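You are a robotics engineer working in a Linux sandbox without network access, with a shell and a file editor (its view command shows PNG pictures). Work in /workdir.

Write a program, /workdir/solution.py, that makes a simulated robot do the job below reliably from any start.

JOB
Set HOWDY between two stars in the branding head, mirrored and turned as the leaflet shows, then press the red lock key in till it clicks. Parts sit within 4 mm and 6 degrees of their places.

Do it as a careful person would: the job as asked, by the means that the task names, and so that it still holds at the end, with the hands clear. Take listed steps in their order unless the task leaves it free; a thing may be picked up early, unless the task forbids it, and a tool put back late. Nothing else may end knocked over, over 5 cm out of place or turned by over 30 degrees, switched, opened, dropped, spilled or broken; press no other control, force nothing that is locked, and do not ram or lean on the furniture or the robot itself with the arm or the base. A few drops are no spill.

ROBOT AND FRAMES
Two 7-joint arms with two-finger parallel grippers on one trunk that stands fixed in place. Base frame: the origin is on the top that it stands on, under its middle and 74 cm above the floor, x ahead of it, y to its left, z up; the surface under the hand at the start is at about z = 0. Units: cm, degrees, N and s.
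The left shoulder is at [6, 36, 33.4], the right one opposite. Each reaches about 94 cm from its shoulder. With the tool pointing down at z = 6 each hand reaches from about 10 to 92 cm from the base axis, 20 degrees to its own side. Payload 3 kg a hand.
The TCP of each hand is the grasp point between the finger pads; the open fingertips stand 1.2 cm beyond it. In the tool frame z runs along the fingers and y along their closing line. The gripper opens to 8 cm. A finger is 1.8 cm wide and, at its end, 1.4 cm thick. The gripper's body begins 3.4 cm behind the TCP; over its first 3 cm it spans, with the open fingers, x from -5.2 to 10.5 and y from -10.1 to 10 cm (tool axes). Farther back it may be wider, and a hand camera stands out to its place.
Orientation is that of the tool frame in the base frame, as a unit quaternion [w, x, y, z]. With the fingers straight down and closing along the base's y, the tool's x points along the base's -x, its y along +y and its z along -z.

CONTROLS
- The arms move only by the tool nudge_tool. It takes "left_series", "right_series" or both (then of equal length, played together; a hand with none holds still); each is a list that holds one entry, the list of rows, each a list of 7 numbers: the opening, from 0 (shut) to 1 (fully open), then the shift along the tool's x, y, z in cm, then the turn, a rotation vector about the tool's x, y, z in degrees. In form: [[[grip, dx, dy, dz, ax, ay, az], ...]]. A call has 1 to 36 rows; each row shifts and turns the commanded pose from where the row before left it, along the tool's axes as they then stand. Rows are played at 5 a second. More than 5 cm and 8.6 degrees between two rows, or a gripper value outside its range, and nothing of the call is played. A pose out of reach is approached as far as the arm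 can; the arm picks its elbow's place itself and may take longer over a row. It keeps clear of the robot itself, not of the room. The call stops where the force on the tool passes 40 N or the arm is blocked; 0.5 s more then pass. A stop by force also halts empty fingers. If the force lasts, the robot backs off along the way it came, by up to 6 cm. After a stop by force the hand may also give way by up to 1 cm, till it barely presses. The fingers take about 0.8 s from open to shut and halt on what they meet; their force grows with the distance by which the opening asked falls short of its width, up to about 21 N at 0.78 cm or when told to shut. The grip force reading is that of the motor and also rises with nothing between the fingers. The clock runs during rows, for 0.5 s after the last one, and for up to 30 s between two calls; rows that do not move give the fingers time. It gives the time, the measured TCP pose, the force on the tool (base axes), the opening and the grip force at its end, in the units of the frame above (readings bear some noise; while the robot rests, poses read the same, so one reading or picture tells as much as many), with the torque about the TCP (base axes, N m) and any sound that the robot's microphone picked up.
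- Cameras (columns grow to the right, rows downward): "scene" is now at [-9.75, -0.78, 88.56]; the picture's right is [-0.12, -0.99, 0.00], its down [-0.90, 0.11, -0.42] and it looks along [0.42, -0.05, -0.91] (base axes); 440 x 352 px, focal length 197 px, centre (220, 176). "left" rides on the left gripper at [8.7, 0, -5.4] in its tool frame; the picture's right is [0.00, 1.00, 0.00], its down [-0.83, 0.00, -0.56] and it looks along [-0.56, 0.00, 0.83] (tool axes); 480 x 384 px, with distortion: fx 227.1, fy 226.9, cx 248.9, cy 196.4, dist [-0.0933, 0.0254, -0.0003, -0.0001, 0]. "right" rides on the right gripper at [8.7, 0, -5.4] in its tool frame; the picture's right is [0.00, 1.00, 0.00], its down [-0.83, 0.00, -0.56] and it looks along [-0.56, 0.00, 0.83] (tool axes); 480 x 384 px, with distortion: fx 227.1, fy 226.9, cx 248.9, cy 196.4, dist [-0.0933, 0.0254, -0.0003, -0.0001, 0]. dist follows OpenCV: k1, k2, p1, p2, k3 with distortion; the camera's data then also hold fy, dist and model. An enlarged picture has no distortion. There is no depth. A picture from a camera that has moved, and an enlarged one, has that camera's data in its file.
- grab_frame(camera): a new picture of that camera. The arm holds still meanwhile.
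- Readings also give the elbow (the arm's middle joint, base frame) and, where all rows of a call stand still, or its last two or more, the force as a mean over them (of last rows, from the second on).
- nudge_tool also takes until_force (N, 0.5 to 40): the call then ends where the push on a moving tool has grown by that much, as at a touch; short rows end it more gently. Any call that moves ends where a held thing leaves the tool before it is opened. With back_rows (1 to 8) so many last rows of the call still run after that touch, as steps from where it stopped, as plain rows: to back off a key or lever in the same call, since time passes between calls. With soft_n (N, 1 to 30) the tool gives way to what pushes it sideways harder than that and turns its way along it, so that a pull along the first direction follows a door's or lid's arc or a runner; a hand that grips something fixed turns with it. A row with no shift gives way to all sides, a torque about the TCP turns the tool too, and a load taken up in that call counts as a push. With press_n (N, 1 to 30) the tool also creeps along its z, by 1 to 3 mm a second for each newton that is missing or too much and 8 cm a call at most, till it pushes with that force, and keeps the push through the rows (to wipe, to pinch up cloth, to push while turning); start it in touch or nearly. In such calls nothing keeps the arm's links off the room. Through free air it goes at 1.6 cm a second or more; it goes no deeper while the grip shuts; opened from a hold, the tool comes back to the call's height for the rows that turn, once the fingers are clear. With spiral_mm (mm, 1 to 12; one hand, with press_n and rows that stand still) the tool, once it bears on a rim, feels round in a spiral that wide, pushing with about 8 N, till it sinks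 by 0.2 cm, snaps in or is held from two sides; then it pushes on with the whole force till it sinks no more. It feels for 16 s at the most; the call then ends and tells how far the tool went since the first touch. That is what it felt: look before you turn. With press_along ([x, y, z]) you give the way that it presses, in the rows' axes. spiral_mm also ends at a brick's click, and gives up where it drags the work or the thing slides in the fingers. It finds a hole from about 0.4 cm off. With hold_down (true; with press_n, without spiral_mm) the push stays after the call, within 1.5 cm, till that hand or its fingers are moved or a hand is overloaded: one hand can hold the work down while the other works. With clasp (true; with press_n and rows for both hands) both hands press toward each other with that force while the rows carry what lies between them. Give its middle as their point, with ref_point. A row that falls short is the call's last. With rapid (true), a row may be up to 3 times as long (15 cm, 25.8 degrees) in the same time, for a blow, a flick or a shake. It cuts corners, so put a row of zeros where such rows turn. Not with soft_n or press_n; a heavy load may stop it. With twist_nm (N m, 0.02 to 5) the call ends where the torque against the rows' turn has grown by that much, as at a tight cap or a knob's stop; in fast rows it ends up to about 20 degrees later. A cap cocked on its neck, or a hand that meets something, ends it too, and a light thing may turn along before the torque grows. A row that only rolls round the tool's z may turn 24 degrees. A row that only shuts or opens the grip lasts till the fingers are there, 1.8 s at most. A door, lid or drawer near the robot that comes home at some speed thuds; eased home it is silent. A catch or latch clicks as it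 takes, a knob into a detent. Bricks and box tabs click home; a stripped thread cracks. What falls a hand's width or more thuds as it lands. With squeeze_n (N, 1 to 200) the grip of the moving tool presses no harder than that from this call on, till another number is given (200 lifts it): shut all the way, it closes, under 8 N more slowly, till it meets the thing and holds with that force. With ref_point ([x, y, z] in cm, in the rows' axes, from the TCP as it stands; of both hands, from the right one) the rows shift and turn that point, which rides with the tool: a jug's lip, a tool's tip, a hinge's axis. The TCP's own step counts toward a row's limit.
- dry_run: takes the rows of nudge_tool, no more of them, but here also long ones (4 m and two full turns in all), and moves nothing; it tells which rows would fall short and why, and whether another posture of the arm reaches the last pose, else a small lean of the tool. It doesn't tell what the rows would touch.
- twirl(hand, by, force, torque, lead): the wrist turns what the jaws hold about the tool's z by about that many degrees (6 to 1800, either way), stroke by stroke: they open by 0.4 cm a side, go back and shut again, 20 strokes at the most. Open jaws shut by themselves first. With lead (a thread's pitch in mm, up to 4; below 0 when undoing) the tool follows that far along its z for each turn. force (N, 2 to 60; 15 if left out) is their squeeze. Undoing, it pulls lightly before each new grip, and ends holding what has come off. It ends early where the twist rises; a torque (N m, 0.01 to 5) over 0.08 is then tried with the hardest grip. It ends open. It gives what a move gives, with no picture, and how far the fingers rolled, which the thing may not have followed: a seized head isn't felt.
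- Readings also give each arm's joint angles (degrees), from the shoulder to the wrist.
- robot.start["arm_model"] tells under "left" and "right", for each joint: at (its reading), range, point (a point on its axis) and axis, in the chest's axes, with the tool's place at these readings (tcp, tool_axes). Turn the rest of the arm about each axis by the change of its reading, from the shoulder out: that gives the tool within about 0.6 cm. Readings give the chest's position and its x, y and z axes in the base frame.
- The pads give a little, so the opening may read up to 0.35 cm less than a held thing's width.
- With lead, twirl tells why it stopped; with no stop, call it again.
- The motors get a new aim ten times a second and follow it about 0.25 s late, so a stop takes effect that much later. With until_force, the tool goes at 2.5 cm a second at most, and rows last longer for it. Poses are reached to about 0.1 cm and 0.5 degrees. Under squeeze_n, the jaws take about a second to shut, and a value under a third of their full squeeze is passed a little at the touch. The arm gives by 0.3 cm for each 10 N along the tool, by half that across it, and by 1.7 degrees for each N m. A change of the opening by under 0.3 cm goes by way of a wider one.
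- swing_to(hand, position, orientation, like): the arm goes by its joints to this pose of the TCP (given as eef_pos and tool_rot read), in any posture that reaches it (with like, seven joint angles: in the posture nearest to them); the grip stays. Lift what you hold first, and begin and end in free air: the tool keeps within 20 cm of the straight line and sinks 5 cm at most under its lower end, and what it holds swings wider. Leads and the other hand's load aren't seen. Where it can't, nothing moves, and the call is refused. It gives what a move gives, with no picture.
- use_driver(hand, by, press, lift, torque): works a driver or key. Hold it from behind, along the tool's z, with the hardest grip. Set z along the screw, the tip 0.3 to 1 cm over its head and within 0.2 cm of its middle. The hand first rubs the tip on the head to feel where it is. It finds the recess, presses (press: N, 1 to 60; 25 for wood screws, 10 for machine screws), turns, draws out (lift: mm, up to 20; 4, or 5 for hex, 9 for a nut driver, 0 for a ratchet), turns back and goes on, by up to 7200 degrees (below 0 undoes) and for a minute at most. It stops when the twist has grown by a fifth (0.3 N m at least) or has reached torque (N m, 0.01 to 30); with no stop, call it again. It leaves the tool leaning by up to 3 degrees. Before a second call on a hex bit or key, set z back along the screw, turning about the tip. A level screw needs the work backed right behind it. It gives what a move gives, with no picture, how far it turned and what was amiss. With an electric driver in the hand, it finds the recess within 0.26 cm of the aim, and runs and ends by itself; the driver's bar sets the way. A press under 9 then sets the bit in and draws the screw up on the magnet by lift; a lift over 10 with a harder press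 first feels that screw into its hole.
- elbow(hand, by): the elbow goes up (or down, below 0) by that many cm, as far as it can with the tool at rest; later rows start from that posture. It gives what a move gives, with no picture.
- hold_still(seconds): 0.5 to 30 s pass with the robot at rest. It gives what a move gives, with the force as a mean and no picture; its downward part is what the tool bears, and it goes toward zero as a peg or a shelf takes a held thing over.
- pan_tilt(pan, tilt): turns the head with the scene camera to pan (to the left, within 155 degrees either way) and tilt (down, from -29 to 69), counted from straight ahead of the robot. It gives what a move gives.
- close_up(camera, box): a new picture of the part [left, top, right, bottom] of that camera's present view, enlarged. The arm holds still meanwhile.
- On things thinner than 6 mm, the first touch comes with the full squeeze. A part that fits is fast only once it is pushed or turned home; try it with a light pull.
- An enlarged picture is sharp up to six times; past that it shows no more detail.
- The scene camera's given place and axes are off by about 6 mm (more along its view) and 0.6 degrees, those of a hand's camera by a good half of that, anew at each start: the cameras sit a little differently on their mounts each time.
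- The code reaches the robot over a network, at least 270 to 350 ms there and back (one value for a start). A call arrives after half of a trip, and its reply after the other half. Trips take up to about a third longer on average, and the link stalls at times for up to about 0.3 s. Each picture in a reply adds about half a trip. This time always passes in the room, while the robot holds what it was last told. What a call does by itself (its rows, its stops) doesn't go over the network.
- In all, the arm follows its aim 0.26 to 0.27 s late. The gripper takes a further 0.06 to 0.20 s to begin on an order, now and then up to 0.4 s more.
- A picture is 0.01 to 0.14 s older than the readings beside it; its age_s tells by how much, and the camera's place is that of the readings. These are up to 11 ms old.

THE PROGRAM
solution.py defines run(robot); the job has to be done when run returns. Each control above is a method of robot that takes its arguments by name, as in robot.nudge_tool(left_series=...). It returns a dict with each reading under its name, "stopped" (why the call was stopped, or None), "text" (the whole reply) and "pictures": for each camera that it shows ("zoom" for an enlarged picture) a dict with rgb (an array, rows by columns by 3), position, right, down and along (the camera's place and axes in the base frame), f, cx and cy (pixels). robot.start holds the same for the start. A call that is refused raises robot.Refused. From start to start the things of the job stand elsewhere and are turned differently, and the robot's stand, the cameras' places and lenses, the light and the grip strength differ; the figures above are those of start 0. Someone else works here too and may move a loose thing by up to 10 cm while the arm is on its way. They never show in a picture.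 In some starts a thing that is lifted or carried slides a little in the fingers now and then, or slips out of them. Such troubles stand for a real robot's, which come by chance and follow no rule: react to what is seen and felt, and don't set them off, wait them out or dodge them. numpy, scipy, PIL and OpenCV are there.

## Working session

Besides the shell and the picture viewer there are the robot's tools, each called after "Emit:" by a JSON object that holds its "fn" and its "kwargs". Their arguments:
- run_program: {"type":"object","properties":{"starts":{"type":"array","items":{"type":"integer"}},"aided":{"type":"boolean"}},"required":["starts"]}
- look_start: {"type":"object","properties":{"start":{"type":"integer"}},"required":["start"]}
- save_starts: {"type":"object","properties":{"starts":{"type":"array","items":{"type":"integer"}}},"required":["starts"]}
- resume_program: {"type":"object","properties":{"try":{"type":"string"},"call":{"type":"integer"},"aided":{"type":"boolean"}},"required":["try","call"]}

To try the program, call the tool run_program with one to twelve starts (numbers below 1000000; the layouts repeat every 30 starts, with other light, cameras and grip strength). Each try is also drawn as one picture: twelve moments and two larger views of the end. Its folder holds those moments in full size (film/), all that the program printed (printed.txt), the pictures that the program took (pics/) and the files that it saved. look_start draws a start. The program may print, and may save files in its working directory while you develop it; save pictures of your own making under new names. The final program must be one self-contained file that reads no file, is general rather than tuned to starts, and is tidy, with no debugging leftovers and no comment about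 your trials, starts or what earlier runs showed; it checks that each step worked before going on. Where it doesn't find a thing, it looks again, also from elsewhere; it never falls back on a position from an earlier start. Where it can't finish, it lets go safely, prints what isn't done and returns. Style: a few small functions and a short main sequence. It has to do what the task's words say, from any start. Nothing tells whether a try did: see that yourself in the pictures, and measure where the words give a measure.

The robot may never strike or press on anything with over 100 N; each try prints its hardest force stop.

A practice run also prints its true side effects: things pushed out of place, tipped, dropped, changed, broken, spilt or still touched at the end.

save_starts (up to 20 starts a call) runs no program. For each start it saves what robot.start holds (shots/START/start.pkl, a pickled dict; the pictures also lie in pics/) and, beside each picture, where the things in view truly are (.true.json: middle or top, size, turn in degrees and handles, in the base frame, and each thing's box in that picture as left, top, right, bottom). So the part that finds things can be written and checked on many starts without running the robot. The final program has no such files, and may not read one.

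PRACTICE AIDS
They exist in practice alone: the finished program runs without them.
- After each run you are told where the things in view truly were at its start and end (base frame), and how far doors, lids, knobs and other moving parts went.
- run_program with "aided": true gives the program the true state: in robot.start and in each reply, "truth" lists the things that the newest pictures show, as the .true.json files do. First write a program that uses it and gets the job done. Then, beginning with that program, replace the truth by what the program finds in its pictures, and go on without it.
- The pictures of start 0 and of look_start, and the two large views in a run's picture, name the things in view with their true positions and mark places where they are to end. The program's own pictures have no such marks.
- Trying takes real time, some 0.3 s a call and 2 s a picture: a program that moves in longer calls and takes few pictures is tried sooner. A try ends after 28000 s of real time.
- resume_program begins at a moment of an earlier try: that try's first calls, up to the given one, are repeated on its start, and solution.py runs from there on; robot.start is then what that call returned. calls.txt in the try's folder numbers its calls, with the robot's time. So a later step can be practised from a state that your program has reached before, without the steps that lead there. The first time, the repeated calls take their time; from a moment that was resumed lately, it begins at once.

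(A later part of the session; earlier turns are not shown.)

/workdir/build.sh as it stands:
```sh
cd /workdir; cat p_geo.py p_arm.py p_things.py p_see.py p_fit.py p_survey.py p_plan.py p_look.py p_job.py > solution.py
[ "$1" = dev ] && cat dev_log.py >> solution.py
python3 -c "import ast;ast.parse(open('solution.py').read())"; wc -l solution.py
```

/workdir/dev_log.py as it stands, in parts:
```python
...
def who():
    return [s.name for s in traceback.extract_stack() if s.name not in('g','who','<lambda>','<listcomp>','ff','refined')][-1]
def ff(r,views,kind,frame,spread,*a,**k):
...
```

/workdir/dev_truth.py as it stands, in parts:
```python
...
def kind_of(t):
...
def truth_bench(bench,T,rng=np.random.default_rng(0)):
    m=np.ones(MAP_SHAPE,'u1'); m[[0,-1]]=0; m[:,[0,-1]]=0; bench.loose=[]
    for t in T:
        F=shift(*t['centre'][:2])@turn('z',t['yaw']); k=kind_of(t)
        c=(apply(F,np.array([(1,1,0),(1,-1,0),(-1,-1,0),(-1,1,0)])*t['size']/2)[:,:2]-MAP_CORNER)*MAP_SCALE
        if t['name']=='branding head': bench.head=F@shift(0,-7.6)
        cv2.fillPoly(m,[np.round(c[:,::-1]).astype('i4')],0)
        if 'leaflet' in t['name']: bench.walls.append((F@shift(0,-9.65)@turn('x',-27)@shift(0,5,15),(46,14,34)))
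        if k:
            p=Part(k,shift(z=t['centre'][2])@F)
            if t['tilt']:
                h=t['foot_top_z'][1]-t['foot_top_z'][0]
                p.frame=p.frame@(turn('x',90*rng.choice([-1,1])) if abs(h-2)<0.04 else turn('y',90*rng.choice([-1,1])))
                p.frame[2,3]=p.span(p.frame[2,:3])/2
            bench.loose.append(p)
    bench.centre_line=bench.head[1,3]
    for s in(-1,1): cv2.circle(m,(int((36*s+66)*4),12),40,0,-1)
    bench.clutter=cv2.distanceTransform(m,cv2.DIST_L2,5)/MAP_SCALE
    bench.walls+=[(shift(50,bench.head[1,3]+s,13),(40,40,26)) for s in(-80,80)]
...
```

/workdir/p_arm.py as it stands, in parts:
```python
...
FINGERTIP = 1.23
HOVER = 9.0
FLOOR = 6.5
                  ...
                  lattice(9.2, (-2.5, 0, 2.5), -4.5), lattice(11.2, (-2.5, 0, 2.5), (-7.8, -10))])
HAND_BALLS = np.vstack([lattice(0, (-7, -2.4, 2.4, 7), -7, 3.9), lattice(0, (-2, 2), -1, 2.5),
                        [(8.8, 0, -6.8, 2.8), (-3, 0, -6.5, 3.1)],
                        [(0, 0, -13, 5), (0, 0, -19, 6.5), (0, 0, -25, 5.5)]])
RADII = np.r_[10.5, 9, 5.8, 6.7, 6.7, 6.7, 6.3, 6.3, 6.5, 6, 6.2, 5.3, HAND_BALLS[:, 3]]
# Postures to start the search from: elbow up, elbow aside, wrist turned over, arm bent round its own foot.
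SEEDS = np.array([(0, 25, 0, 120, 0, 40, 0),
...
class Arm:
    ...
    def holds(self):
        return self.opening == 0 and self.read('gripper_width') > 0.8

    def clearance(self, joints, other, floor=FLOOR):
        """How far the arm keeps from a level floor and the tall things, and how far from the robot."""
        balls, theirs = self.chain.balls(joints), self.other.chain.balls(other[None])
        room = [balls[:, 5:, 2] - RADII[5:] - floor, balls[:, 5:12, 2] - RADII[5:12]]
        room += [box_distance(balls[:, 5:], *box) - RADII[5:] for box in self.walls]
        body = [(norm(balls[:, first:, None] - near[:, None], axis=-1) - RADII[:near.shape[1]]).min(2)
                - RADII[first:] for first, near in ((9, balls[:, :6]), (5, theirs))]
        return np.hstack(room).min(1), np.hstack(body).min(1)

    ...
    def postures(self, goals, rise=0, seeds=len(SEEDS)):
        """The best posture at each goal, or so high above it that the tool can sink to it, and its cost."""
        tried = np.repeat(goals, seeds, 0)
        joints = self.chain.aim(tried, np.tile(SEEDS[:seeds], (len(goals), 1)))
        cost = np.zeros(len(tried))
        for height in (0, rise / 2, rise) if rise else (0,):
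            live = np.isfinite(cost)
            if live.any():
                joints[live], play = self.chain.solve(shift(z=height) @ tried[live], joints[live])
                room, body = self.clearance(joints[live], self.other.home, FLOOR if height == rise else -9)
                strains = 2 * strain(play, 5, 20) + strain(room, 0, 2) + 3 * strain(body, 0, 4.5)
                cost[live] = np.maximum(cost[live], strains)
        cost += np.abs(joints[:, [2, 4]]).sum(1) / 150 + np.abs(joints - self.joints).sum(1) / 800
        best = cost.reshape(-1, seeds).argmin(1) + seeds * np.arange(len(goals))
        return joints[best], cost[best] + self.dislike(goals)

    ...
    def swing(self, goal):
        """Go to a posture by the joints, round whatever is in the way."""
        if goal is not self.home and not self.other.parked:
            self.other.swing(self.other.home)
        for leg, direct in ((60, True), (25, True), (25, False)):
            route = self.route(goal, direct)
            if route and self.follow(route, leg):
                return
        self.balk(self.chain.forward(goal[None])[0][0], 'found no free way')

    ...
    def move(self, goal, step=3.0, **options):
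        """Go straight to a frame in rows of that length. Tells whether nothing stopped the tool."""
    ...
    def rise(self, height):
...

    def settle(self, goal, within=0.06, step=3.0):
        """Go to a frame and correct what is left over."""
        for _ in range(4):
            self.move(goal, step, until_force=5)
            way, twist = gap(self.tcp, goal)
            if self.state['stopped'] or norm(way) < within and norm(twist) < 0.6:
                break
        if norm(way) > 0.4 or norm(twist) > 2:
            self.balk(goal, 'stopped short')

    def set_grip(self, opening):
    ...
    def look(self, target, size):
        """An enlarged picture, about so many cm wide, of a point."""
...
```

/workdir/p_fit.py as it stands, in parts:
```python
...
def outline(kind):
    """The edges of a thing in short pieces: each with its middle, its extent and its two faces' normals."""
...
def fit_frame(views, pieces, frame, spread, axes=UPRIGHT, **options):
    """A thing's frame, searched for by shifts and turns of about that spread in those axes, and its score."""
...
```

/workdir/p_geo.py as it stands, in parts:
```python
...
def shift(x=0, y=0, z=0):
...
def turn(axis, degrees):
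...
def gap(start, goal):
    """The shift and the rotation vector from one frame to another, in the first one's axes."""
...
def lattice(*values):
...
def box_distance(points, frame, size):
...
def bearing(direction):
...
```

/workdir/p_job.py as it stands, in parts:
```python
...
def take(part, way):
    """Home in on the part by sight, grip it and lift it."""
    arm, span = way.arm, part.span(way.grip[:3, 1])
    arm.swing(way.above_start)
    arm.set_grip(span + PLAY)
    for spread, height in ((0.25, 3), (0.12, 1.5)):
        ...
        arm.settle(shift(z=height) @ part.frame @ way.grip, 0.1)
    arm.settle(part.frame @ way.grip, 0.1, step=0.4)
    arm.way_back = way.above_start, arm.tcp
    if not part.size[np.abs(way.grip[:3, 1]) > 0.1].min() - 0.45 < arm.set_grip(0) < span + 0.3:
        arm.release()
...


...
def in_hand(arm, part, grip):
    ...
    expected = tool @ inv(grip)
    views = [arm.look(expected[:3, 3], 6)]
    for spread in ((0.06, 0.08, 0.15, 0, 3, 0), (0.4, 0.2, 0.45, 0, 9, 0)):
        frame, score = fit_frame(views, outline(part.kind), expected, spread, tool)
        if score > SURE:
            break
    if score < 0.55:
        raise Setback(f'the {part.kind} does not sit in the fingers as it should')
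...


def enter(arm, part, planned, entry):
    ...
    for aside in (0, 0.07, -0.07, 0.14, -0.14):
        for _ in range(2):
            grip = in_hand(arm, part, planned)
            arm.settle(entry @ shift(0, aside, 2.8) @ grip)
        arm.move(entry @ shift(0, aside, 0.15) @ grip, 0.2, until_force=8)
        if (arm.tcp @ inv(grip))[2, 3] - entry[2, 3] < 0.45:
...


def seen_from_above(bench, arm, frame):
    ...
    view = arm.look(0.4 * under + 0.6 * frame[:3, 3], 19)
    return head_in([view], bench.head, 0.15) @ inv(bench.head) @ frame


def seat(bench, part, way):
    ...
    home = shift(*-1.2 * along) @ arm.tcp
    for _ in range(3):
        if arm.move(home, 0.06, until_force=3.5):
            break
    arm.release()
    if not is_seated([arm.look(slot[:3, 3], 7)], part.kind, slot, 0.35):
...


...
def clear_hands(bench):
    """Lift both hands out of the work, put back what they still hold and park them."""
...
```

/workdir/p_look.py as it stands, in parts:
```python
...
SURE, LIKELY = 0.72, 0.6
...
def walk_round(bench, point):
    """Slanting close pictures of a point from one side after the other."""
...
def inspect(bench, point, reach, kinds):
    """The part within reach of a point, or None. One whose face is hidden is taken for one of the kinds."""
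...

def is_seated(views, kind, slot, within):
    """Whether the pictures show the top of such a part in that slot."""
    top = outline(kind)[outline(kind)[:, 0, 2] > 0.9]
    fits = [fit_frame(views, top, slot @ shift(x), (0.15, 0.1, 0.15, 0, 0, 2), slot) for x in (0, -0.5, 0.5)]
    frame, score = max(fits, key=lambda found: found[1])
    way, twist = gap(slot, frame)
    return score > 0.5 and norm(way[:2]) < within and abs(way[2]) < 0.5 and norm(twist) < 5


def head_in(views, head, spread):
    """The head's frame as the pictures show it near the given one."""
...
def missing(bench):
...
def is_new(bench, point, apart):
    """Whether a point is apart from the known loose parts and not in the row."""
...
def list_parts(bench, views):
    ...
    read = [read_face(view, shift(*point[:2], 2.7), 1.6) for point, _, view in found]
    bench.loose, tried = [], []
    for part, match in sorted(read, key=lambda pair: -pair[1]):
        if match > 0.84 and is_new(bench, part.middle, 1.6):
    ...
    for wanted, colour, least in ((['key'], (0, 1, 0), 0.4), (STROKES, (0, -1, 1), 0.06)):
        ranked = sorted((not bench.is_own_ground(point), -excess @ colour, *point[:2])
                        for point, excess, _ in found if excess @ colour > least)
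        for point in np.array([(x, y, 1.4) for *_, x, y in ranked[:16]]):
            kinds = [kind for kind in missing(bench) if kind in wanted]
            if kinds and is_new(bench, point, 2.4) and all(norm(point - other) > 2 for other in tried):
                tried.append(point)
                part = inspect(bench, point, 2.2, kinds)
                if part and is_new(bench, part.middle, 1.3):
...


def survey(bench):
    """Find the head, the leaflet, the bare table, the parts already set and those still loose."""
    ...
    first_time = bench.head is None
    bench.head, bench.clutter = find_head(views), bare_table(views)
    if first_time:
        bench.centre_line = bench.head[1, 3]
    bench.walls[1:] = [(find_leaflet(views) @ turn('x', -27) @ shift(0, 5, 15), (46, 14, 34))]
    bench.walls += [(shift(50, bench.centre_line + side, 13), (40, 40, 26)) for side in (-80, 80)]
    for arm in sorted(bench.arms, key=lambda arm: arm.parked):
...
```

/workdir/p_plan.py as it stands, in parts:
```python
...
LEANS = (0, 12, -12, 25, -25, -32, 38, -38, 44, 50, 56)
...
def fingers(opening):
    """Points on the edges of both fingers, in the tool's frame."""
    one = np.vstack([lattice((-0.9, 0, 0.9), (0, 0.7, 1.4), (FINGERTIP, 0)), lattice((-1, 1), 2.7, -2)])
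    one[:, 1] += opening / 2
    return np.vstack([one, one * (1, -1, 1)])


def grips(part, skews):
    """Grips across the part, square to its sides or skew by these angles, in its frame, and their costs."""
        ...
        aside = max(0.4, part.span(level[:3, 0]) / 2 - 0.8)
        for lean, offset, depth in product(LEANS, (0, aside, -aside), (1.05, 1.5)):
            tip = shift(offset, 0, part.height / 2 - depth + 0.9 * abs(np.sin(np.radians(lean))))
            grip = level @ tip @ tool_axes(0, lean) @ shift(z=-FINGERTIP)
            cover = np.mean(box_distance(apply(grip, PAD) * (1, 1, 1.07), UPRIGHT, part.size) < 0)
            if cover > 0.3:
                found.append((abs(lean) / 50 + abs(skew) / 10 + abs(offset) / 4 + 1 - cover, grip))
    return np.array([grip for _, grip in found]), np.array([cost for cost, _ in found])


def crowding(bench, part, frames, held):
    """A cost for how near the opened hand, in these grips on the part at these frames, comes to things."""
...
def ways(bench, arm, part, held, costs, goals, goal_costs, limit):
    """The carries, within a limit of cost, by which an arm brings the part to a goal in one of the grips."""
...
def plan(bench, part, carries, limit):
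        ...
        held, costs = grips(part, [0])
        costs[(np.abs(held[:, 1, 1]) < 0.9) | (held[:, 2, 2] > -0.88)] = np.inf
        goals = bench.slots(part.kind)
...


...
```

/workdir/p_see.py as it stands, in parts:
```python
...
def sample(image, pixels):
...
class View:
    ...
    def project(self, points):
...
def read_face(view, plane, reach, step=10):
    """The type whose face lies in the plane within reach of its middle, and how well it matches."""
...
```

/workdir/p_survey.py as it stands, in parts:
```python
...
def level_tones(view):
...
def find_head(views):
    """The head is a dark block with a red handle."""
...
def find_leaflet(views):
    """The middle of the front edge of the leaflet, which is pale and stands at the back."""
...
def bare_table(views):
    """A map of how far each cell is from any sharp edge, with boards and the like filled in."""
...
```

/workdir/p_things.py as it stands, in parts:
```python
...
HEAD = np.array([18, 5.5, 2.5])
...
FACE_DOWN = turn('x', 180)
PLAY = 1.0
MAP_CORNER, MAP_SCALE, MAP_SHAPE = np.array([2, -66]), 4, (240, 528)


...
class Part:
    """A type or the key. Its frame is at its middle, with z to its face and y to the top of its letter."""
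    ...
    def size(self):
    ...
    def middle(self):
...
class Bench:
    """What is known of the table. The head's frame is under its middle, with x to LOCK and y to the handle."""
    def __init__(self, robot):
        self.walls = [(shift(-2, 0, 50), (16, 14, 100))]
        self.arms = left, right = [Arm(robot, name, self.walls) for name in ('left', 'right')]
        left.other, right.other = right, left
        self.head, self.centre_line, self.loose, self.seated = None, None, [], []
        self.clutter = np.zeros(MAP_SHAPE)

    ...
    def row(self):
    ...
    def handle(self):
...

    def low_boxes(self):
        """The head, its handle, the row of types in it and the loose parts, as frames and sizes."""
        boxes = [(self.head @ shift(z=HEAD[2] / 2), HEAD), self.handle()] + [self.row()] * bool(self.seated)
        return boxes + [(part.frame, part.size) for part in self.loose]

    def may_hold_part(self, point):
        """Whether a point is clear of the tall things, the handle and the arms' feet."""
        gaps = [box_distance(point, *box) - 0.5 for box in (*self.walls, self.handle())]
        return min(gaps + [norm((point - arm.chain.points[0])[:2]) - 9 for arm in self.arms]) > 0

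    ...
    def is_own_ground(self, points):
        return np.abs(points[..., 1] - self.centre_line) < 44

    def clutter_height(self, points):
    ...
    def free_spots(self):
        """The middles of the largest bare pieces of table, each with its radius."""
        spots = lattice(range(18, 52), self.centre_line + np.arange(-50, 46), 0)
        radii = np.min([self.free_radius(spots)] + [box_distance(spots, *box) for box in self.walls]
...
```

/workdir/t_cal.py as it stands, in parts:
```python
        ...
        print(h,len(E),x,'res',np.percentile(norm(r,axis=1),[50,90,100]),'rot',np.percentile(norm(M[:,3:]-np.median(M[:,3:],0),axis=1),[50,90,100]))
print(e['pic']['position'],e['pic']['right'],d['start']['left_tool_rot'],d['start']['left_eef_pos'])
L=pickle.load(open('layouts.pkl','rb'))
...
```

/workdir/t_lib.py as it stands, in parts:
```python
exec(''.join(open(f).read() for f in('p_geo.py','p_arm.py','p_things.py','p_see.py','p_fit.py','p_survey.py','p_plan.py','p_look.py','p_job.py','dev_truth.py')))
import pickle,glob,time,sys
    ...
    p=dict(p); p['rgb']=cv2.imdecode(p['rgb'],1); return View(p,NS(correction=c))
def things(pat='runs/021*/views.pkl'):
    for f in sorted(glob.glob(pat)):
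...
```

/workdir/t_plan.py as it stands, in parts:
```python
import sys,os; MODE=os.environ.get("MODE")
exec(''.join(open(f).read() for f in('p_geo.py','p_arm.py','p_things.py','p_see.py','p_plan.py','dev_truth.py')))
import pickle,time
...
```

View /workdir/pics/a.png

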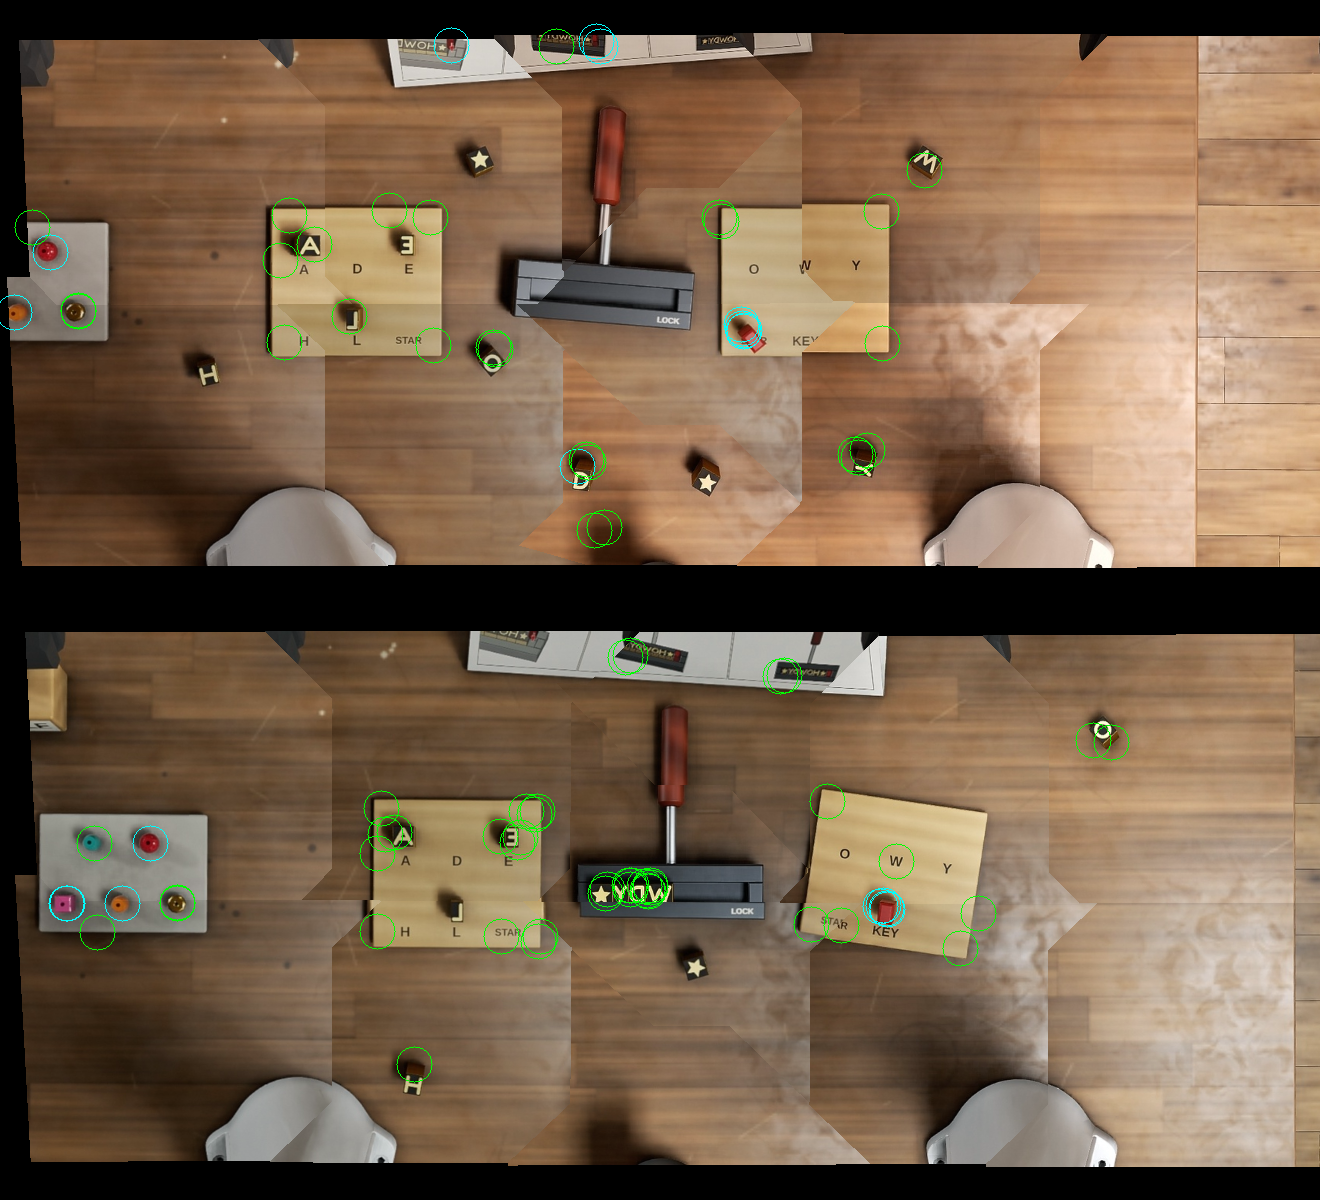

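```bash
cd /workdir && python3 - <<'EOF'
import re
def sub(f,a,b):
    s=open(f).read(); assert s.count(a)==1,(f,a,s.count(a)); open(f,'w').write(s.replace(a,b))
# arms
sub('p_arm.py','''HAND_BALLS = np.vstack([lattice(0, (-7, -2.4, 2.4, 7), -7, 3.9), lattice(0, (-2, 2), -1, 2.5),
                        [(8.8, 0, -6.8, 2.8), (-3, 0, -6.5, 3.1)],
                        [(0, 0, -13, 5), (0, 0, -19, 6.5), (0, 0, -25, 5.5)]])
RADII = np.r_[10.5, 9, 5.8, 6.7, 6.7, 6.7, 6.3, 6.3, 6.5, 6, 6.2, 5.3, HAND_BALLS[:, 3]]
''','''HAND_BALLS = np.vstack([(0, 0, -25, 5.5), (0, 0, -19, 6.5), (0, 0, -13, 5), (8.8, 0, -6.8, 2.8), (-3, 0, -6.5, 3.1),
                        lattice(0, (-7, -2.4, 2.4, 7), -7, 3.9), lattice(0, (-2, 2), -1, 2.5)])
RADII = np.r_[10.5, 9, 5.8, 6.7, 6.7, 6.7, 6.3, 6.3, 6.5, 6, 6.2, 5.3, HAND_BALLS[:, 3]]
MOVING, UP_TO_WRIST, UP_TO_FINGERS = slice(5, None), slice(5, 12), slice(5, -2)
''')
sub('p_arm.py','''    def clearance(self, joints, other, floor=FLOOR):
        """How far the arm keeps from a level floor and the tall things, and how far from the robot."""
        balls, theirs = self.chain.balls(joints), self.other.chain.balls(other[None])
        room = [balls[:, 5:, 2] - RADII[5:] - floor, balls[:, 5:12, 2] - RADII[5:12]]
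        room += [box_distance(balls[:, 5:], *box) - RADII[5:] for box in self.walls]
''','''    def clearance(self, joints, other, at_work=False):
        """How far the arm keeps from the room and how far from the robot. At work the hand may come closer."""
        balls, theirs = self.chain.balls(joints), self.other.chain.balls(other[None])
        floor, low, wide = (0, UP_TO_WRIST, UP_TO_FINGERS) if at_work else (FLOOR, MOVING, MOVING)
        room = [balls[:, low, 2] - RADII[low] - floor]
        room += [box_distance(balls[:, wide], *box) - RADII[wide] for box in self.walls]
''')
sub('p_arm.py','self.other.home, FLOOR if height == rise else -9)','self.other.home, height < rise)')
sub('p_arm.py','''        for leg, direct in ((60, True), (25, True), (25, False)):''','''        for leg, direct in ((20 if self.holds else 60, True), (20, True), (20, False)):''')
sub('p_arm.py','''    def settle(self, goal, within=0.06, step=3.0):''','''    def settle(self, goal, within=0.06, step=3.0, slack=0.4):''')
sub('p_arm.py','if norm(way) > 0.4 or norm(twist) > 2:','if norm(way) > slack or norm(twist) > 2:')
# things
sub('p_things.py','self.head, self.centre_line, self.loose, self.seated = None, None, [], []','self.head, self.leaflet, self.centre_line, self.loose, self.seated = None, None, None, [], []')
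sub('p_things.py','''    def low_boxes(self):
        """The head, its handle, the row of types in it and the loose parts, as frames and sizes."""
        boxes = [(self.head @ shift(z=HEAD[2] / 2), HEAD), self.handle()] + [self.row()] * bool(self.seated)
        return boxes + [(part.frame, part.size) for part in self.loose]

    def may_hold_part(self, point):
        """Whether a point is clear of the tall things, the handle and the arms' feet."""
        gaps = [box_distance(point, *box) - 0.5 for box in (*self.walls, self.handle())]
''','''    def leaflet_box(self, margin):
        return self.leaflet @ turn('x', -27) @ shift(0, 7 - margin, 15), (42 + 2 * margin, 14, 34)

    def low_boxes(self):
        """The head, its handle, the leaflet, the row of types and the loose parts, as frames and sizes."""
        boxes = [(self.head @ shift(z=HEAD[2] / 2), HEAD), self.handle(), self.leaflet_box(-0.7)]
        return boxes + [self.row()] * bool(self.seated) + [(part.frame, part.size) for part in self.loose]

    def may_hold_part(self, point):
        """Whether a point is clear of the robot's trunk and feet, the leaflet and the handle."""
        gaps = [box_distance(point, *box) for box in (TRUNK, self.leaflet_box(-0.7), self.handle())]
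''')
sub('p_things.py','self.walls = [(shift(-2, 0, 50), (16, 14, 100))]','self.walls = [TRUNK]')
sub('p_things.py','PLAY = 1.0\n','PLAY = 1.0\nTRUNK = shift(-2, 0, 50), (16, 14, 100)\n')
sub('p_things.py','''        return np.abs(points[..., 1] - self.centre_line) < 44
''','''        """Whether points lie clear of the other work, which stands at the table's left end."""
        return points[..., 1] < self.centre_line + 44
''')
sub('p_things.py','np.arange(-50, 46), 0)','np.arange(-44, 45), 0)')
sub('p_look.py','''    bench.head, bench.clutter = find_head(views), bare_table(views)
    if first_time:
        bench.centre_line = bench.head[1, 3]
    bench.walls[1:] = [(find_leaflet(views) @ turn('x', -27) @ shift(0, 5, 15), (46, 14, 34))]
''','''    bench.head, bench.leaflet, bench.clutter = find_head(views), find_leaflet(views), bare_table(views)
    if first_time:
        bench.centre_line = bench.head[1, 3]
    bench.walls[1:] = [bench.leaflet_box(2)]
''')
sub('p_look.py','''    bench.loose, tried = [], []
''','''    bench.loose = []
''')
sub('p_look.py','''        ranked = sorted((not bench.is_own_ground(point), -excess @ colour, *point[:2])
                        for point, excess, _ in found if excess @ colour > least)
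        for point in np.array([(x, y, 1.4) for *_, x, y in ranked[:16]]):
            kinds = [kind for kind in missing(bench) if kind in wanted]
            if kinds and is_new(bench, point, 2.4) and all(norm(point - other) > 2 for other in tried):
                tried.append(point)
''','''        ranked = sorted((-excess @ colour - 0.4 * bench.is_own_ground(point), *point[:2])
                        for point, excess, _ in found if excess @ colour > least)
        tried = []
        for point in np.array([(x, y, 1.4) for _, x, y in ranked]):
            kinds = [kind for kind in missing(bench) if kind in wanted]
            if kinds and len(tried) < 12 and is_new(bench, point, 2.4) and all(norm(point - p) > 2 for p in tried):
                tried.append(point)
''')
sub('p_look.py','''def is_seated(views, kind, slot, within):
    """Whether the pictures show the top of such a part in that slot."""
    top = outline(kind)[outline(kind)[:, 0, 2] > 0.9]
    fits = [fit_frame(views, top, slot @ shift(x), (0.15, 0.1, 0.15, 0, 0, 2), slot) for x in (0, -0.5, 0.5)]
    frame, score = max(fits, key=lambda found: found[1])
    way, twist = gap(slot, frame)
    return score > 0.5 and norm(way[:2]) < within and abs(way[2]) < 0.5 and norm(twist) < 5
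''','''def shows_top(view, part):
    """Whether a picture shows the key's red, or the type's own letter, where the part's top should be."""
    top = part.frame @ shift(z=part.size[2] / 2)
    if part.kind == 'key':
        return sample(level_tones(view), view.project(top[None, None, :3, 3]))[0, 0, 1] > 0.25
    read, match = read_face(view, top, 0.2, 360)
    return read.kind == part.kind and match > 0.75


def is_seated(views, kind, slot, within):
    """Whether the pictures show the top of such a part in that slot."""
    top = outline(kind)[outline(kind)[:, 0, 2] > 0.9]
    frame, score = fit_frame(views, top, slot, (0.2, 0.1, 0.15, 0, 0, 2), slot)
    way, twist = gap(slot, frame)
    in_place = score > 0.5 and norm(way[:2]) < within and abs(way[2]) < 0.5 and norm(twist) < 5
    return in_place and any(shows_top(view, Part(kind, frame)) for view in views)
''')
# plan
sub('p_plan.py','''    one = np.vstack([lattice((-0.9, 0, 0.9), (0, 0.7, 1.4), (FINGERTIP, 0)), lattice((-1, 1), 2.7, -2)])
''','''    slope = [lattice((-1, 0, 1), 1.4 - 0.65 * z, z) for z in (-0.7, -1.35, -2)]
    one = np.vstack([lattice((-0.9, 0, 0.9), (0, 0.7, 1.4), (FINGERTIP, 0)), *slope])
''')
sub('p_plan.py','''        for lean, offset, depth in product(LEANS, (0, aside, -aside), (1.05, 1.5)):
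''','''        for lean, offset, depth in [*product(LEANS, (0, aside, -aside), (1.05, 1.5)), (0, 0, 0.42)]:
''')
sub('p_plan.py','''            if cover > 0.3:
                found.append((abs(lean) / 50 + abs(skew) / 10 + abs(offset) / 4 + 1 - cover, grip))
''','''            if cover > 0.3 or depth < 1:
                found.append((abs(lean) / 50 + abs(skew) / 10 + abs(offset) / 4 + 1 - cover + 2 * (depth < 1), grip))
''')
sub('p_plan.py','(np.abs(held[:, 1, 1]) < 0.9)','(np.abs(held[:, 1, 1]) < 0.995)')
# job
sub('p_job.py','''    arm.settle(part.frame @ way.grip, 0.1, step=0.4)
    arm.way_back = way.above_start, arm.tcp
''','''    arm.settle(part.frame @ way.grip, 0.1, step=0.4, slack=0.6)
    way.grip, arm.way_back = inv(part.frame) @ arm.tcp, (way.above_start, arm.tcp)
''')
sub('p_job.py','''    views = [arm.look(expected[:3, 3], 6)]
    for spread in ((0.06, 0.08, 0.15, 0, 3, 0), (0.4, 0.2, 0.45, 0, 9, 0)):
        frame, score = fit_frame(views, outline(part.kind), expected, spread, tool)
        if score > SURE:
            break
''','''    view = arm.look(expected[:3, 3], 6)
    frame, score = fit_frame([view], outline(part.kind), expected, (0.08, 0.08, 0.2, 0, 3, 0), tool)
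''')
sub('p_job.py','head_in([view], bench.head, 0.15)','head_in([view], bench.head, 0.1)')
sub('p_job.py','''    for _ in range(3):
        if arm.move(home, 0.06, until_force=3.5):
            break
''','''    for _ in range(2):
        if arm.move(home, 0.06, until_force=6.5):
            break
''')
sub('dev_log.py',"'ff','refined')","'ff','refined','<genexpr>')")
sub('dev_truth.py',"if 'leaflet' in t['name']: bench.walls.append((F@shift(0,-9.65)@turn('x',-27)@shift(0,5,15),(46,14,34)))","if 'leaflet' in t['name']: bench.leaflet=F@shift(0,-9.65); bench.walls.append(bench.leaflet_box(2))")
EOF
grep -n "until_force': 3.5" runs/022_start153/log.txt | head -30; grep -h "in_hand" runs/022_*/log.txt | awk '{print $4}' | sort | uniq -c | head -40
```

```text
36:  284      move right {'until_force': 3.5} step 0.06 left [-0.04  0.49 -0.05] F [-1.7 -1.2  0.1] stopped in row 17 (right hand): the forc 
37:  285      move right {'until_force': 3.5} step 0.06 left [-0.04  0.49 -0.02] F [-1.2 -0.1 -1.3] stopped in row 2 (right hand): the force 
38:  287      move right {'until_force': 3.5} step 0.06 left [-0.04  0.49 -0.01] F [-1.1 -0.9 -1.3] stopped in row 5 (right hand): the force 
72:  482      move right {'until_force': 3.5} step 0.06 left [-0.05  0.25  0.01] F [ 0.1 -1.   0.2] stopped in row 19 (right hand): the forc 
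73:  484      move right {'until_force': 3.5} step 0.06 left [-0.05  0.24  0.01] F [-0.6 -1.  -0.4] stopped in row 3 (right hand): the force 
74:  485      move right {'until_force': 3.5} step 0.06 left [-0.05  0.24  0.01] F [-0.6 -1.3 -0.1] stopped in row 3 (right hand): the force 
99:  592      move right {'until_force': 3.5} step 0.06 left [0.03 0.38 0.13] F [-0.4 -0.4 -1.4] stopped in row 17 (right hand): the forc 
100:  593      move right {'until_force': 3.5} step 0.06 left [0.05 0.37 0.05] F [ 0. -1. -1.] stopped in row 4 (right hand): the force 
101:  595      move right {'until_force': 3.5} step 0.06 left [0.05 0.37 0.07] F [ 0.2 -1.3 -0.8] stopped in row 5 (right hand): the force 
117:  650      move right {'until_force': 3.5} step 0.06 left [-0.01  0.67  0.14] F [-1.9 -1.2 -1.1] stopped in row 13 (right hand): the forc 
118:  651      move right {'until_force': 3.5} step 0.06 left [-0.01  0.67  0.09] F [-0.9 -0.8 -0.2] stopped in row 3 (right hand): the force 
119:  653      move right {'until_force': 3.5} step 0.06 left [-0.01  0.66  0.11] F [-0.3 -0.8 -0.9] stopped in row 5 (right hand): the force 
177:  853      move right {'until_force': 3.5} step 0.06 left [-0.05  0.25 -0.11] F [-1.6 -0.7 -0.5] stopped in row 19 (right hand): the forc 
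178:  855      move right {'until_force': 3.5} step 0.06 left [-0.04  0.25 -0.06] F [ 0.4 -0.4 -0.1] stopped in row 4 (right hand): the force 
179:  856      move right {'until_force': 3.5} step 0.06 left [-0.04  0.25 -0.11] F [-0.4 -1.3 -0.9] stopped in row 4 (right hand): the force 
195:  904      move right {'until_force': 3.5} step 0.06 left [ 0.02  0.29 -0.01] F [ 1.1 -0.3 -0.1] stopped in row 17 (right hand): the forc 
196:  906      move right {'until_force': 3.5} step 0.06 left [0.02 0.16 0.  ] F [ 0.3 -0.7  0.2] stopped in row 4 (right hand): the force 
197:  908      move right {'until_force': 3.5} step 0.06 left [0.01 0.16 0.  ] F [ 0.4 -1.8 -0.2] stopped in row 4 (right hand): the force 
222: 1044      move left {'until_force': 3.5} step 0.06 left [-0.01  0.71  0.04] F [ 0.5 -0.9 -0.2] stopped in row 13 (left hand): the force 
223: 1046      move left {'until_force': 3.5} step 0.06 left [-0.01  0.7   0.04] F [-0.4 -1.2 -0.2] stopped in row 6 (left hand): the force  
224: 1048      move left {'until_force': 3.5} step 0.06 left [-0.    0.68  0.04] F [ 0.3 -1.6 -0.1] stopped in row 5 (left hand): the force  
244: 1108      move left {'until_force': 3.5} step 0.06 left [0. 0. 0.] F [-0.3 -3.9 -0.7] None 
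      1 0.64
      1 0.66
      1 0.67
      1 0.69
      1 0.73
      1 0.77
      2 0.78
      1 0.79
      1 0.80
      2 0.83
      3 0.84
      2 0.85
      2 0.86
      2 0.87
      2 0.88
      4 0.89
      5 0.90
      5 0.91
     10 0.92
     12 0.93
      7 0.94
     11 0.95
      9 0.96
     12 0.97
      5 0.98
     11 0.99
     14 1.00
     10 1.01
      4 1.02
     10 1.03
      6 1.04
      4 1.05
      3 1.07
      1 1.09
      1 1.11
      1 1.17
```

```bash
cd /workdir && cat mk3.sh; cat > exp5.py <<'EOF'


# ---- dev experiment: put parts in awkward poses, photograph them
import pickle, traceback
def truth_of(reply): return reply.get('truth') or []
def awkward_goals(bench, T, part, used, rng):
    spots_=[]
    for t in T:
        if t['name']=='type board':
            F=shift(*t['centre'][:2])@turn('z',t['yaw'])
            for k,(a,b) in enumerate(((8.5,7.5),(7.5,8.5))*2):
                spots_.append(F@turn('z',90*k)@shift(a+rng.uniform(0,.5),rng.uniform(-b+1,b-1),2.6))
    for s in(90,-90): spots_+= [bench.head@shift(rng.uniform(-6,6))@turn('z',s)@shift(-0.9,0,4.4)]*2
    rng.shuffle(spots_)
    for S in spots_:
        if all(norm(S[:2,3]-p.middle[:2])>5 for p in bench.loose):
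            yaw=bearing(S[:,0]); 
            yield S@turn('y',rng.uniform(10,35))@turn('z',rng.choice([0,90,180,270])+rng.uniform(-25,25))
def place_awkward(bench, T, part, rng, goals=None):
    held,costs=grips(part,[0]); costs+=crowding(bench,part,part.frame,held); held,costs=held[costs<4],costs[costs<4]
    for goal in goals or awkward_goals(bench,T,part,[],rng):
        found=[w for arm in bench.arms for w in ways(bench,arm,part,held,costs,goal[None],np.zeros(1),5)]
        if found:
            way=min(found,key=lambda w:w.cost); take(part,way); way.arm.swing(way.above_goal)
            way.arm.move(shift(z=1)@goal@way.grip,until_force=4); way.arm.move(shift(z=-0.7)@goal@way.grip,0.25,until_force=2.5)
            way.arm.set_grip(min(8,float(way.arm.read('gripper_width'))+2.5)); way.arm.rise(HOVER)
            return goal
def run(robot):
    rng=np.random.default_rng(int(abs(robot.start['left_eef_pos'][0])*1000)); bench=Bench(robot); OUT=[]; T={}
    cu=robot.close_up
    def close_up(**k):
        r=cu(**k); STATE['truth']=truth_of(r)
        for t in STATE['truth']:
            if t['name']=='type board': T[tuple(t['centre'])]=t
        return r
    STATE={}
    robot.close_up=close_up
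    clear_hands(bench); survey(bench)
    for old in list(bench.loose):
        try:
            bench.loose.remove(old); part=inspect(bench,old.middle,1,[old.kind])
            if not part: continue
            goal=place_awkward(bench,list(T.values()),part,rng)
            if goal is None: bench.loose.append(part); continue
            next(walk_round(bench,goal[:3,3]*(1,1,0)+(0,0,1.4)))
            t=min((t for t in STATE['truth'] if kind_of(t)==part.kind),key=lambda t:norm(goal[:2,3]-t['centre'][:2]))
            point=np.array([*(t['centre'][:2]+rng.uniform(-1,1,2)),1.4])
            V=list(walk_round(bench,point))
            print(part.kind,t['centre'],t['tilt'],t['foot_top_z'],len(V))
            OUT.append((t,point,[({**v.picture,'rgb':cv2.imencode('.jpg',v.picture['rgb'],[1,95])[1]},v.arm.correction) for v in V]))
            bench.loose.append(Part(part.kind,shift(*t['centre'])))
        except Exception as e:
            print('x',old.kind,repr(e)[:100]); 
            with suppress(Exception): clear_hands(bench)
    pickle.dump(dict(layout=0,things=OUT,head=bench.head),open('views.pkl','wb'))
EOF
cat p_geo.py p_arm.py p_things.py p_see.py p_fit.py p_survey.py p_plan.py p_look.py p_job.py dev_truth.py exp5.py > solution.py; python3 -c "import ast;ast.parse(open('solution.py').read())"; OMP_NUM_THREADS=1 timeout 500 python3 t_plan.py 0 12 22 26 28
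```

```text
cd /workdir; cat p_geo.py p_arm.py p_things.py p_see.py p_fit.py p_survey.py p_plan.py p_look.py p_job.py $1 > solution.py
0 6s star:r3.4 Y:l2.0 vD:r1.2 W:l1.6 O:l1.5/12 vH:r1.6/12 star:l1.4 key:l1.4 
12 28s star:l2.1/25 Y:l1.6/-12 vl2.0 vD:r1.9/25 vvr2.7 vW:r1.9/12 O:r2.1/-12 H:l2.8/38 vvl1.2 vstar:r1.1 vkey:l1.0 
22 40s star:l1.8/12 Y:l2.4/38 vvvl1.6 vD:r2.1 vW*:l2.4/-32 vvvl1.7 vO:r0.6 vr1.8 vH:r5.3/44 vl3.4/-25 vstar:l1.3 key:l1.3 v
26 25s star:r2.0/-12 vY:r1.5 D*:l0.8 vl3.3/50 vvvl2.5 vW:r1.7/12 O:l1.6/12 H:r4.1/-32 vvvl1.4 vstar:r1.1 key:l1.2 
28 36s star*:r2.4/-32 vr2.6/25 vY:l1.5/-12 vr1.4 D:r1.5 vW:r1.3/12 O:l1.7/12 H:r1.1 star*:~l9.2/-25 vvvl3.5/-32! vvr2.3 vvkey:r1.0 
```

Emit:
{"fn": "run_program", "kwargs": {"starts": [0,2,5,7,11,19], "aided": true}}

```text
start 0: the program ran to its end; ended at 1337 s after 641 calls; force stops 0; side effects: none; picture: runs/024_start0/film.png
truly, at the start (base frame, cm): branding head middle [39.6, -2.0, 1.4], turned -90.0 degrees; star type middle [21.0, 1.4, 1.2], turned -24.0 degrees; letter y type middle [48.1, -14.7, 1.2], turned 34.0 degrees; letter w type middle [37.5, -20.9, 2.0], turned -34.0 degrees; letter o type middle [46.4, -20.3, 1.2], turned 174.0 degrees; star type middle [18.9, 20.8, 1.2], turned -105.0 degrees; howdy hat brand leaflet middle [64.4, 3.4, 13.3], turned -90.0 degrees; type board middle [31.4, -25.6, 0.4], turned -95.0 degrees; type board middle [32.8, 19.7, 0.4], turned -102.0 degrees
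truly, at the end (base frame, cm): branding head middle [39.6, -2.0, 1.4], turned -90.0 degrees; star type middle [32.1, -7.1, 3.1], turned -89.0 degrees; letter y type middle [24.4, 27.3, 1.0], turned -98.0 degrees; letter d type middle [21.5, -27.5, 0.8], turned 6.0 degrees; letter w type middle [27.4, 9.6, 1.2], turned 61.0 degrees; letter o type middle [23.2, 21.5, 1.0], turned 157.0 degrees; letter h type middle [33.3, 30.2, 1.0], turned -15.0 degrees; lock key middle [39.1, 16.7, 2.5], turned 94.0 degrees; letter e type middle [38.1, 29.6, 1.0], turned -3.0 degrees; type board middle [32.8, 19.7, 0.4], turned -102.0 degrees; bead board middle [34.0, 54.0, 0.8], turned -90.0 degrees; howdy hat brand leaflet middle [64.4, 3.4, 13.3], turned -90.0 degrees; bead board middle [34.0, 94.0, 0.8], turned -90.0 degrees; sample hat pin middle [51.5, 65.5, 11.5], turned -90.0 degrees
A [29.4, -35.7, 1.0] 90 [0.0, 2.0] 8
L [40.9, -25.7, 0.6] 90 [0.0, 1.2] 7
O [23.2, 21.5, 1.0] 90 [0.0, 1.9] 7
star [32.1, -7.1, 3.1] 51 [1.5, 4.6] 7
H [33.3, 30.2, 1.0] 90 [0.0, 2.0] 6
star [39.5, -32.6, 1.5] 31 [0.0, 3.1] 7
Y [24.4, 27.3, 1.0] 90 [0.0, 2.0] 7
W [27.4, 9.6, 1.2] 90 [0.0, 2.4] 7
D [21.5, -27.5, 0.8] 90 [0.0, 1.6] 6
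E [38.1, 29.6, 1.0] 90 [0.0, 2.0] 7
key [39.1, 16.7, 2.5] 0 [0.8, 4.2] 8

start 2: the program ran to its end; ended at 1326 s after 664 calls; force stops 0; side effects: none; picture: runs/024_start2/film.png
truly, at the start (base frame, cm): branding head middle [33.8, -8.6, 1.4], turned 2.0 degrees; star type middle [17.4, -3.4, 1.2], turned 174.0 degrees; letter y type middle [32.7, -40.9, 1.2], turned -175.0 degrees; letter o type middle [46.0, -36.7, 1.2], turned -156.0 degrees; letter h type middle [42.9, 5.4, 1.2], turned -134.0 degrees; lock key middle [31.7, -30.5, 2.5], turned 78.0 degrees; howdy hat brand leaflet middle [59.9, 2.4, 13.3], turned -83.0 degrees; type board middle [34.0, -29.5, 0.4], turned -90.0 degrees; letter e type middle [40.5, 13.8, 2.0], turned -93.0 degrees
truly, at the end (base frame, cm): branding head middle [33.8, -8.6, 1.4], turned 2.0 degrees; letter o type middle [34.1, -16.0, 3.1], turned -179.0 degrees; letter h type middle [29.9, 9.3, 0.9], turned 71.0 degrees; lock key middle [34.0, -41.1, 0.7], turned 59.0 degrees; type board middle [34.0, -29.5, 0.4], turned -90.0 degrees; letter e type middle [43.9, -32.7, 1.0], turned 82.0 degrees; letter a type middle [30.6, -20.6, 1.9], turned 88.0 degrees
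star [43.4, -27.4, 1.1] 90 [0.0, 2.2] 7
x star Setback('the star is not where it was')
O [34.1, -16.0, 3.1] 44 [1.5, 4.6] 8
L [36.2, 30.2, 0.6] 90 [0.0, 1.2] 5
D [24.2, -34.5, 1.0] 90 [0.0, 2.0] 7
H [29.9, 9.3, 0.9] 90 [0.0, 1.8] 8
E [43.9, -32.7, 1.0] 90 [0.0, 2.0] 8
A [30.6, -20.6, 1.9] 23 [0.4, 3.4] 7
W [37.6, -20.6, 1.9] 26 [0.3, 3.6] 8
Y [24.1, -25.2, 1.0] 90 [0.0, 2.0] 7
key [34.0, -41.1, 0.7] 90 [0.0, 1.4] 7

start 5: the program ran to its end; ended at 1358 s after 652 calls; force stops 0; side effects: bh a tipped; bh e tipped; bh l tipped; bh a was pushed out of place; bh l was pushed out of place; bh e was pushed out of place; picture: runs/024_start5/film.png
truly, at the start (base frame, cm): branding head middle [25.5, 0.9, 1.4], turned 88.0 degrees; letter d type middle [51.7, -10.1, 1.2], turned 110.0 degrees; letter w type middle [48.0, 6.8, 1.2], turned -80.0 degrees; letter o type middle [42.0, -34.1, 2.0], turned 30.0 degrees; letter h type middle [39.5, -1.3, 1.2], turned -2.0 degrees; lock key middle [41.8, -20.2, 2.5], turned 153.0 degrees; howdy hat brand leaflet middle [64.9, -1.8, 13.3], turned -89.0 degrees; type board middle [45.2, -27.0, 0.4], turned -90.0 degrees; type board middle [34.0, 20.5, 0.4], turned -90.0 degrees
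truly, at the end (base frame, cm): branding head middle [25.5, 0.9, 1.4], turned 88.0 degrees; letter d type middle [46.8, -12.1, 1.2], turned 110.0 degrees; letter w type middle [42.6, 26.0, 1.6], turned 177.0 degrees; letter h type middle [30.9, 31.1, 0.9], turned 99.0 degrees; star type middle [48.9, -15.7, 1.1], turned 76.0 degrees; lock key middle [51.4, -38.1, 1.0], turned -173.0 degrees; type board middle [45.2, -27.0, 0.4], turned -90.0 degrees; letter l type middle [54.3, -28.4, 0.6], turned -170.0 degrees; howdy hat brand leaflet middle [64.9, -1.8, 13.3], turned -89.0 degrees
star [48.9, -15.7, 1.1] 90 [0.0, 2.2] 5
A [33.2, 4.5, 3.1] 52 [1.5, 4.6] 7
W [42.6, 26.0, 1.6] 29 [0.0, 3.2] 7
x D Setback('the D is not where it was')
star [32.8, -4.7, 3.1] 50 [1.5, 4.6] 7
O [24.1, 16.5, 1.0] 90 [0.0, 2.0] 7
L [54.3, -28.4, 0.6] 90 [0.0, 1.2] 7
Y [35.5, -25.6, 1.0] 90 [0.0, 2.0] 7
E [24.8, 27.6, 0.7] 90 [0.0, 1.3] 7
H [30.9, 31.1, 0.9] 90 [0.0, 1.8] 7
key [51.4, -38.1, 1.0] 90 [0.0, 2.0] 7

start 7: the program ran to its end; ended at 1271 s after 586 calls; force stops 0; side effects: bh a tipped; bh e tipped; bh l tipped; bh a was pushed out of place; bh l was pushed out of place; bh e was pushed out of place; picture: runs/024_start7/film.png
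truly, at the start (base frame, cm): branding head middle [40.6, -12.7, 1.4], turned -87.0 degrees; star type middle [18.3, -18.4, 1.2], turned -90.0 degrees; letter y type middle [23.0, -26.8, 1.2], turned -89.0 degrees; letter w type middle [24.7, -32.9, 1.2], turned 147.0 degrees; letter o type middle [33.6, -49.1, 1.2], turned 68.0 degrees; letter h type middle [19.1, -6.3, 1.2], turned 38.0 degrees; lock key middle [39.4, -31.5, 2.5], turned 176.0 degrees; howdy hat brand leaflet middle [64.5, -11.5, 13.3], turned -87.0 degrees; type board middle [40.6, -34.3, 0.4], turned -95.0 degrees; letter e type middle [37.6, 5.3, 2.0], turned -90.0 degrees; type board middle [34.0, 10.5, 0.4], turned -90.0 degrees
truly, at the end (base frame, cm): branding head middle [40.6, -12.7, 1.4], turned -87.0 degrees; star type middle [13.2, -17.7, 1.2], turned -91.0 degrees; letter y type middle [39.3, -23.2, 0.7], turned 27.0 degrees; letter d type middle [31.3, -33.9, 0.8], turned -71.0 degrees; letter w type middle [43.7, 11.4, 1.2], turned 174.0 degrees; letter h type middle [38.4, -44.8, 0.9], turned -6.0 degrees; star type middle [32.2, -0.1, 1.1], turned -102.0 degrees; lock key middle [24.8, 7.5, 0.9], turned 179.0 degrees; type board middle [34.0, 10.5, 0.4], turned -90.0 degrees; letter l type middle [34.0, 20.6, 0.6], turned -89.0 degrees; letter e type middle [33.4, -15.7, 2.7], turned 3.0 degrees; bead board middle [34.0, 44.0, 0.8], turned -90.0 degrees
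Y [39.3, -23.2, 0.7] 90 [0.0, 1.5] 7
x star Setback('the star is not where it was')
star [32.2, -0.1, 1.1] 90 [0.0, 2.2] 8
O [47.3, -24.1, 1.0] 90 [0.0, 1.9] 7
A [50.7, -33.0, 1.0] 90 [0.0, 2.0] 6
H [38.4, -44.8, 0.9] 90 [0.0, 1.8] 7
L [34.0, 20.6, 0.6] 90 [0.0, 1.2] 8
D [31.3, -33.9, 0.8] 90 [0.0, 1.6] 7
E [33.4, -15.7, 2.7] 56 [1.6, 3.9] 7
W [43.7, 11.4, 1.2] 90 [0.0, 2.4] 7
key [24.8, 7.5, 0.9] 99 [0.0, 1.9] 7

start 11: the program ran to its end; ended at 1326 s after 592 calls; force stops 0; side effects: bh a tipped; bh l tipped; bh e was pushed out of place; bh l was pushed out of place; bh a was pushed out of place; picture: runs/024_start11/film.png
truly, at the start (base frame, cm): branding head middle [37.4, 2.8, 1.4], turned -91.0 degrees; star type middle [38.1, 15.0, 1.2], turned -42.0 degrees; letter d type middle [17.2, 25.9, 1.2], turned -71.0 degrees; letter w type middle [21.5, -22.4, 1.2], turned -113.0 degrees; letter o type middle [43.5, -28.9, 2.0], turned -12.0 degrees; letter h type middle [48.1, 22.9, 1.2], turned -89.0 degrees; star type middle [20.0, 3.2, 1.2], turned 86.0 degrees; lock key middle [33.5, -22.3, 2.5], turned -80.0 degrees; howdy hat brand leaflet middle [62.5, 4.0, 13.3], turned -93.0 degrees; letter a type middle [37.6, 30.7, 2.0], turned -90.0 degrees; type board middle [34.0, 25.5, 0.4], turned -90.0 degrees; type board middle [37.1, -21.7, 0.4], turned -80.0 degrees
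truly, at the end (base frame, cm): branding head middle [37.4, 2.8, 1.4], turned -91.0 degrees; star type middle [28.3, 14.3, 1.1], turned 78.0 degrees; letter y type middle [24.9, 29.0, 0.7], turned -179.0 degrees; letter w type middle [45.4, -30.9, 1.2], turned -68.0 degrees; letter o type middle [30.2, 36.0, 1.0], turned 68.0 degrees; letter h type middle [29.8, 0.6, 3.0], turned -91.0 degrees; star type middle [12.7, 6.0, 1.2], turned 86.0 degrees; lock key middle [30.0, -21.9, 1.5], turned -173.0 degrees
star [28.3, 14.3, 1.1] 90 [0.0, 2.2] 8
L [46.7, -21.5, 0.6] 90 [0.0, 1.2] 6
H [29.8, 0.6, 3.0] 54 [1.5, 4.5] 7
A [26.0, -16.9, 1.0] 90 [0.0, 2.0] 7
O [30.2, 36.0, 1.0] 90 [0.0, 1.9] 7
x star Setback('the star is not where it was')
W [45.4, -30.9, 1.2] 90 [0.0, 2.4] 7
D [29.8, 5.9, 3.0] 54 [1.5, 4.5] 7
E [40.7, -12.6, 2.0] 0 [0.8, 3.1] 6
Y [24.9, 29.0, 0.7] 90 [0.0, 1.5] 6
x key Setback('the part slipped out of the fingers')

start 19: the program ran to its end; ended at 1306 s after 623 calls; force stops 0; side effects: none; picture: runs/024_start19/film.png
truly, at the start (base frame, cm): branding head middle [40.5, 9.9, 1.4], turned -85.0 degrees; howdy hat brand leaflet middle [65.6, 2.7, 13.3], turned -91.0 degrees; type board middle [26.4, 33.3, 0.4], turned -96.0 degrees
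truly, at the end (base frame, cm): branding head middle [40.5, 9.9, 1.4], turned -85.0 degrees; star type middle [33.4, 4.8, 3.0], turned 95.0 degrees; letter y type middle [37.4, -15.2, 0.7], turned -180.0 degrees; letter d type middle [32.7, 12.5, 3.0], turned 95.0 degrees; letter w type middle [42.4, -29.7, 1.2], turned 124.0 degrees; letter o type middle [18.0, -7.1, 1.0], turned -101.0 degrees; star type middle [34.3, -1.6, 1.1], turned 7.0 degrees; lock key middle [18.4, -14.4, 1.0], turned 85.0 degrees
Y [37.4, -15.2, 0.7] 90 [0.0, 1.5] 7
O [18.0, -7.1, 1.0] 90 [0.0, 2.0] 6
star [33.4, 4.8, 3.0] 55 [1.5, 4.5] 7
D [32.7, 12.5, 3.0] 55 [1.5, 4.5] 8
star [34.3, -1.6, 1.1] 90 [0.0, 2.2] 7
L [29.0, -1.5, 1.0] 90 [0.0, 2.0] 8
x H Setback('the part slipped out of the fingers')
A [38.0, -9.6, 1.0] 90 [0.0, 2.1] 7
x W Setback('the part slipped out of the fingers')
E [24.1, -1.7, 1.0] 90 [0.0, 2.0] 7
key [18.4, -14.4, 1.0] 90 [0.0, 2.0] 6
```

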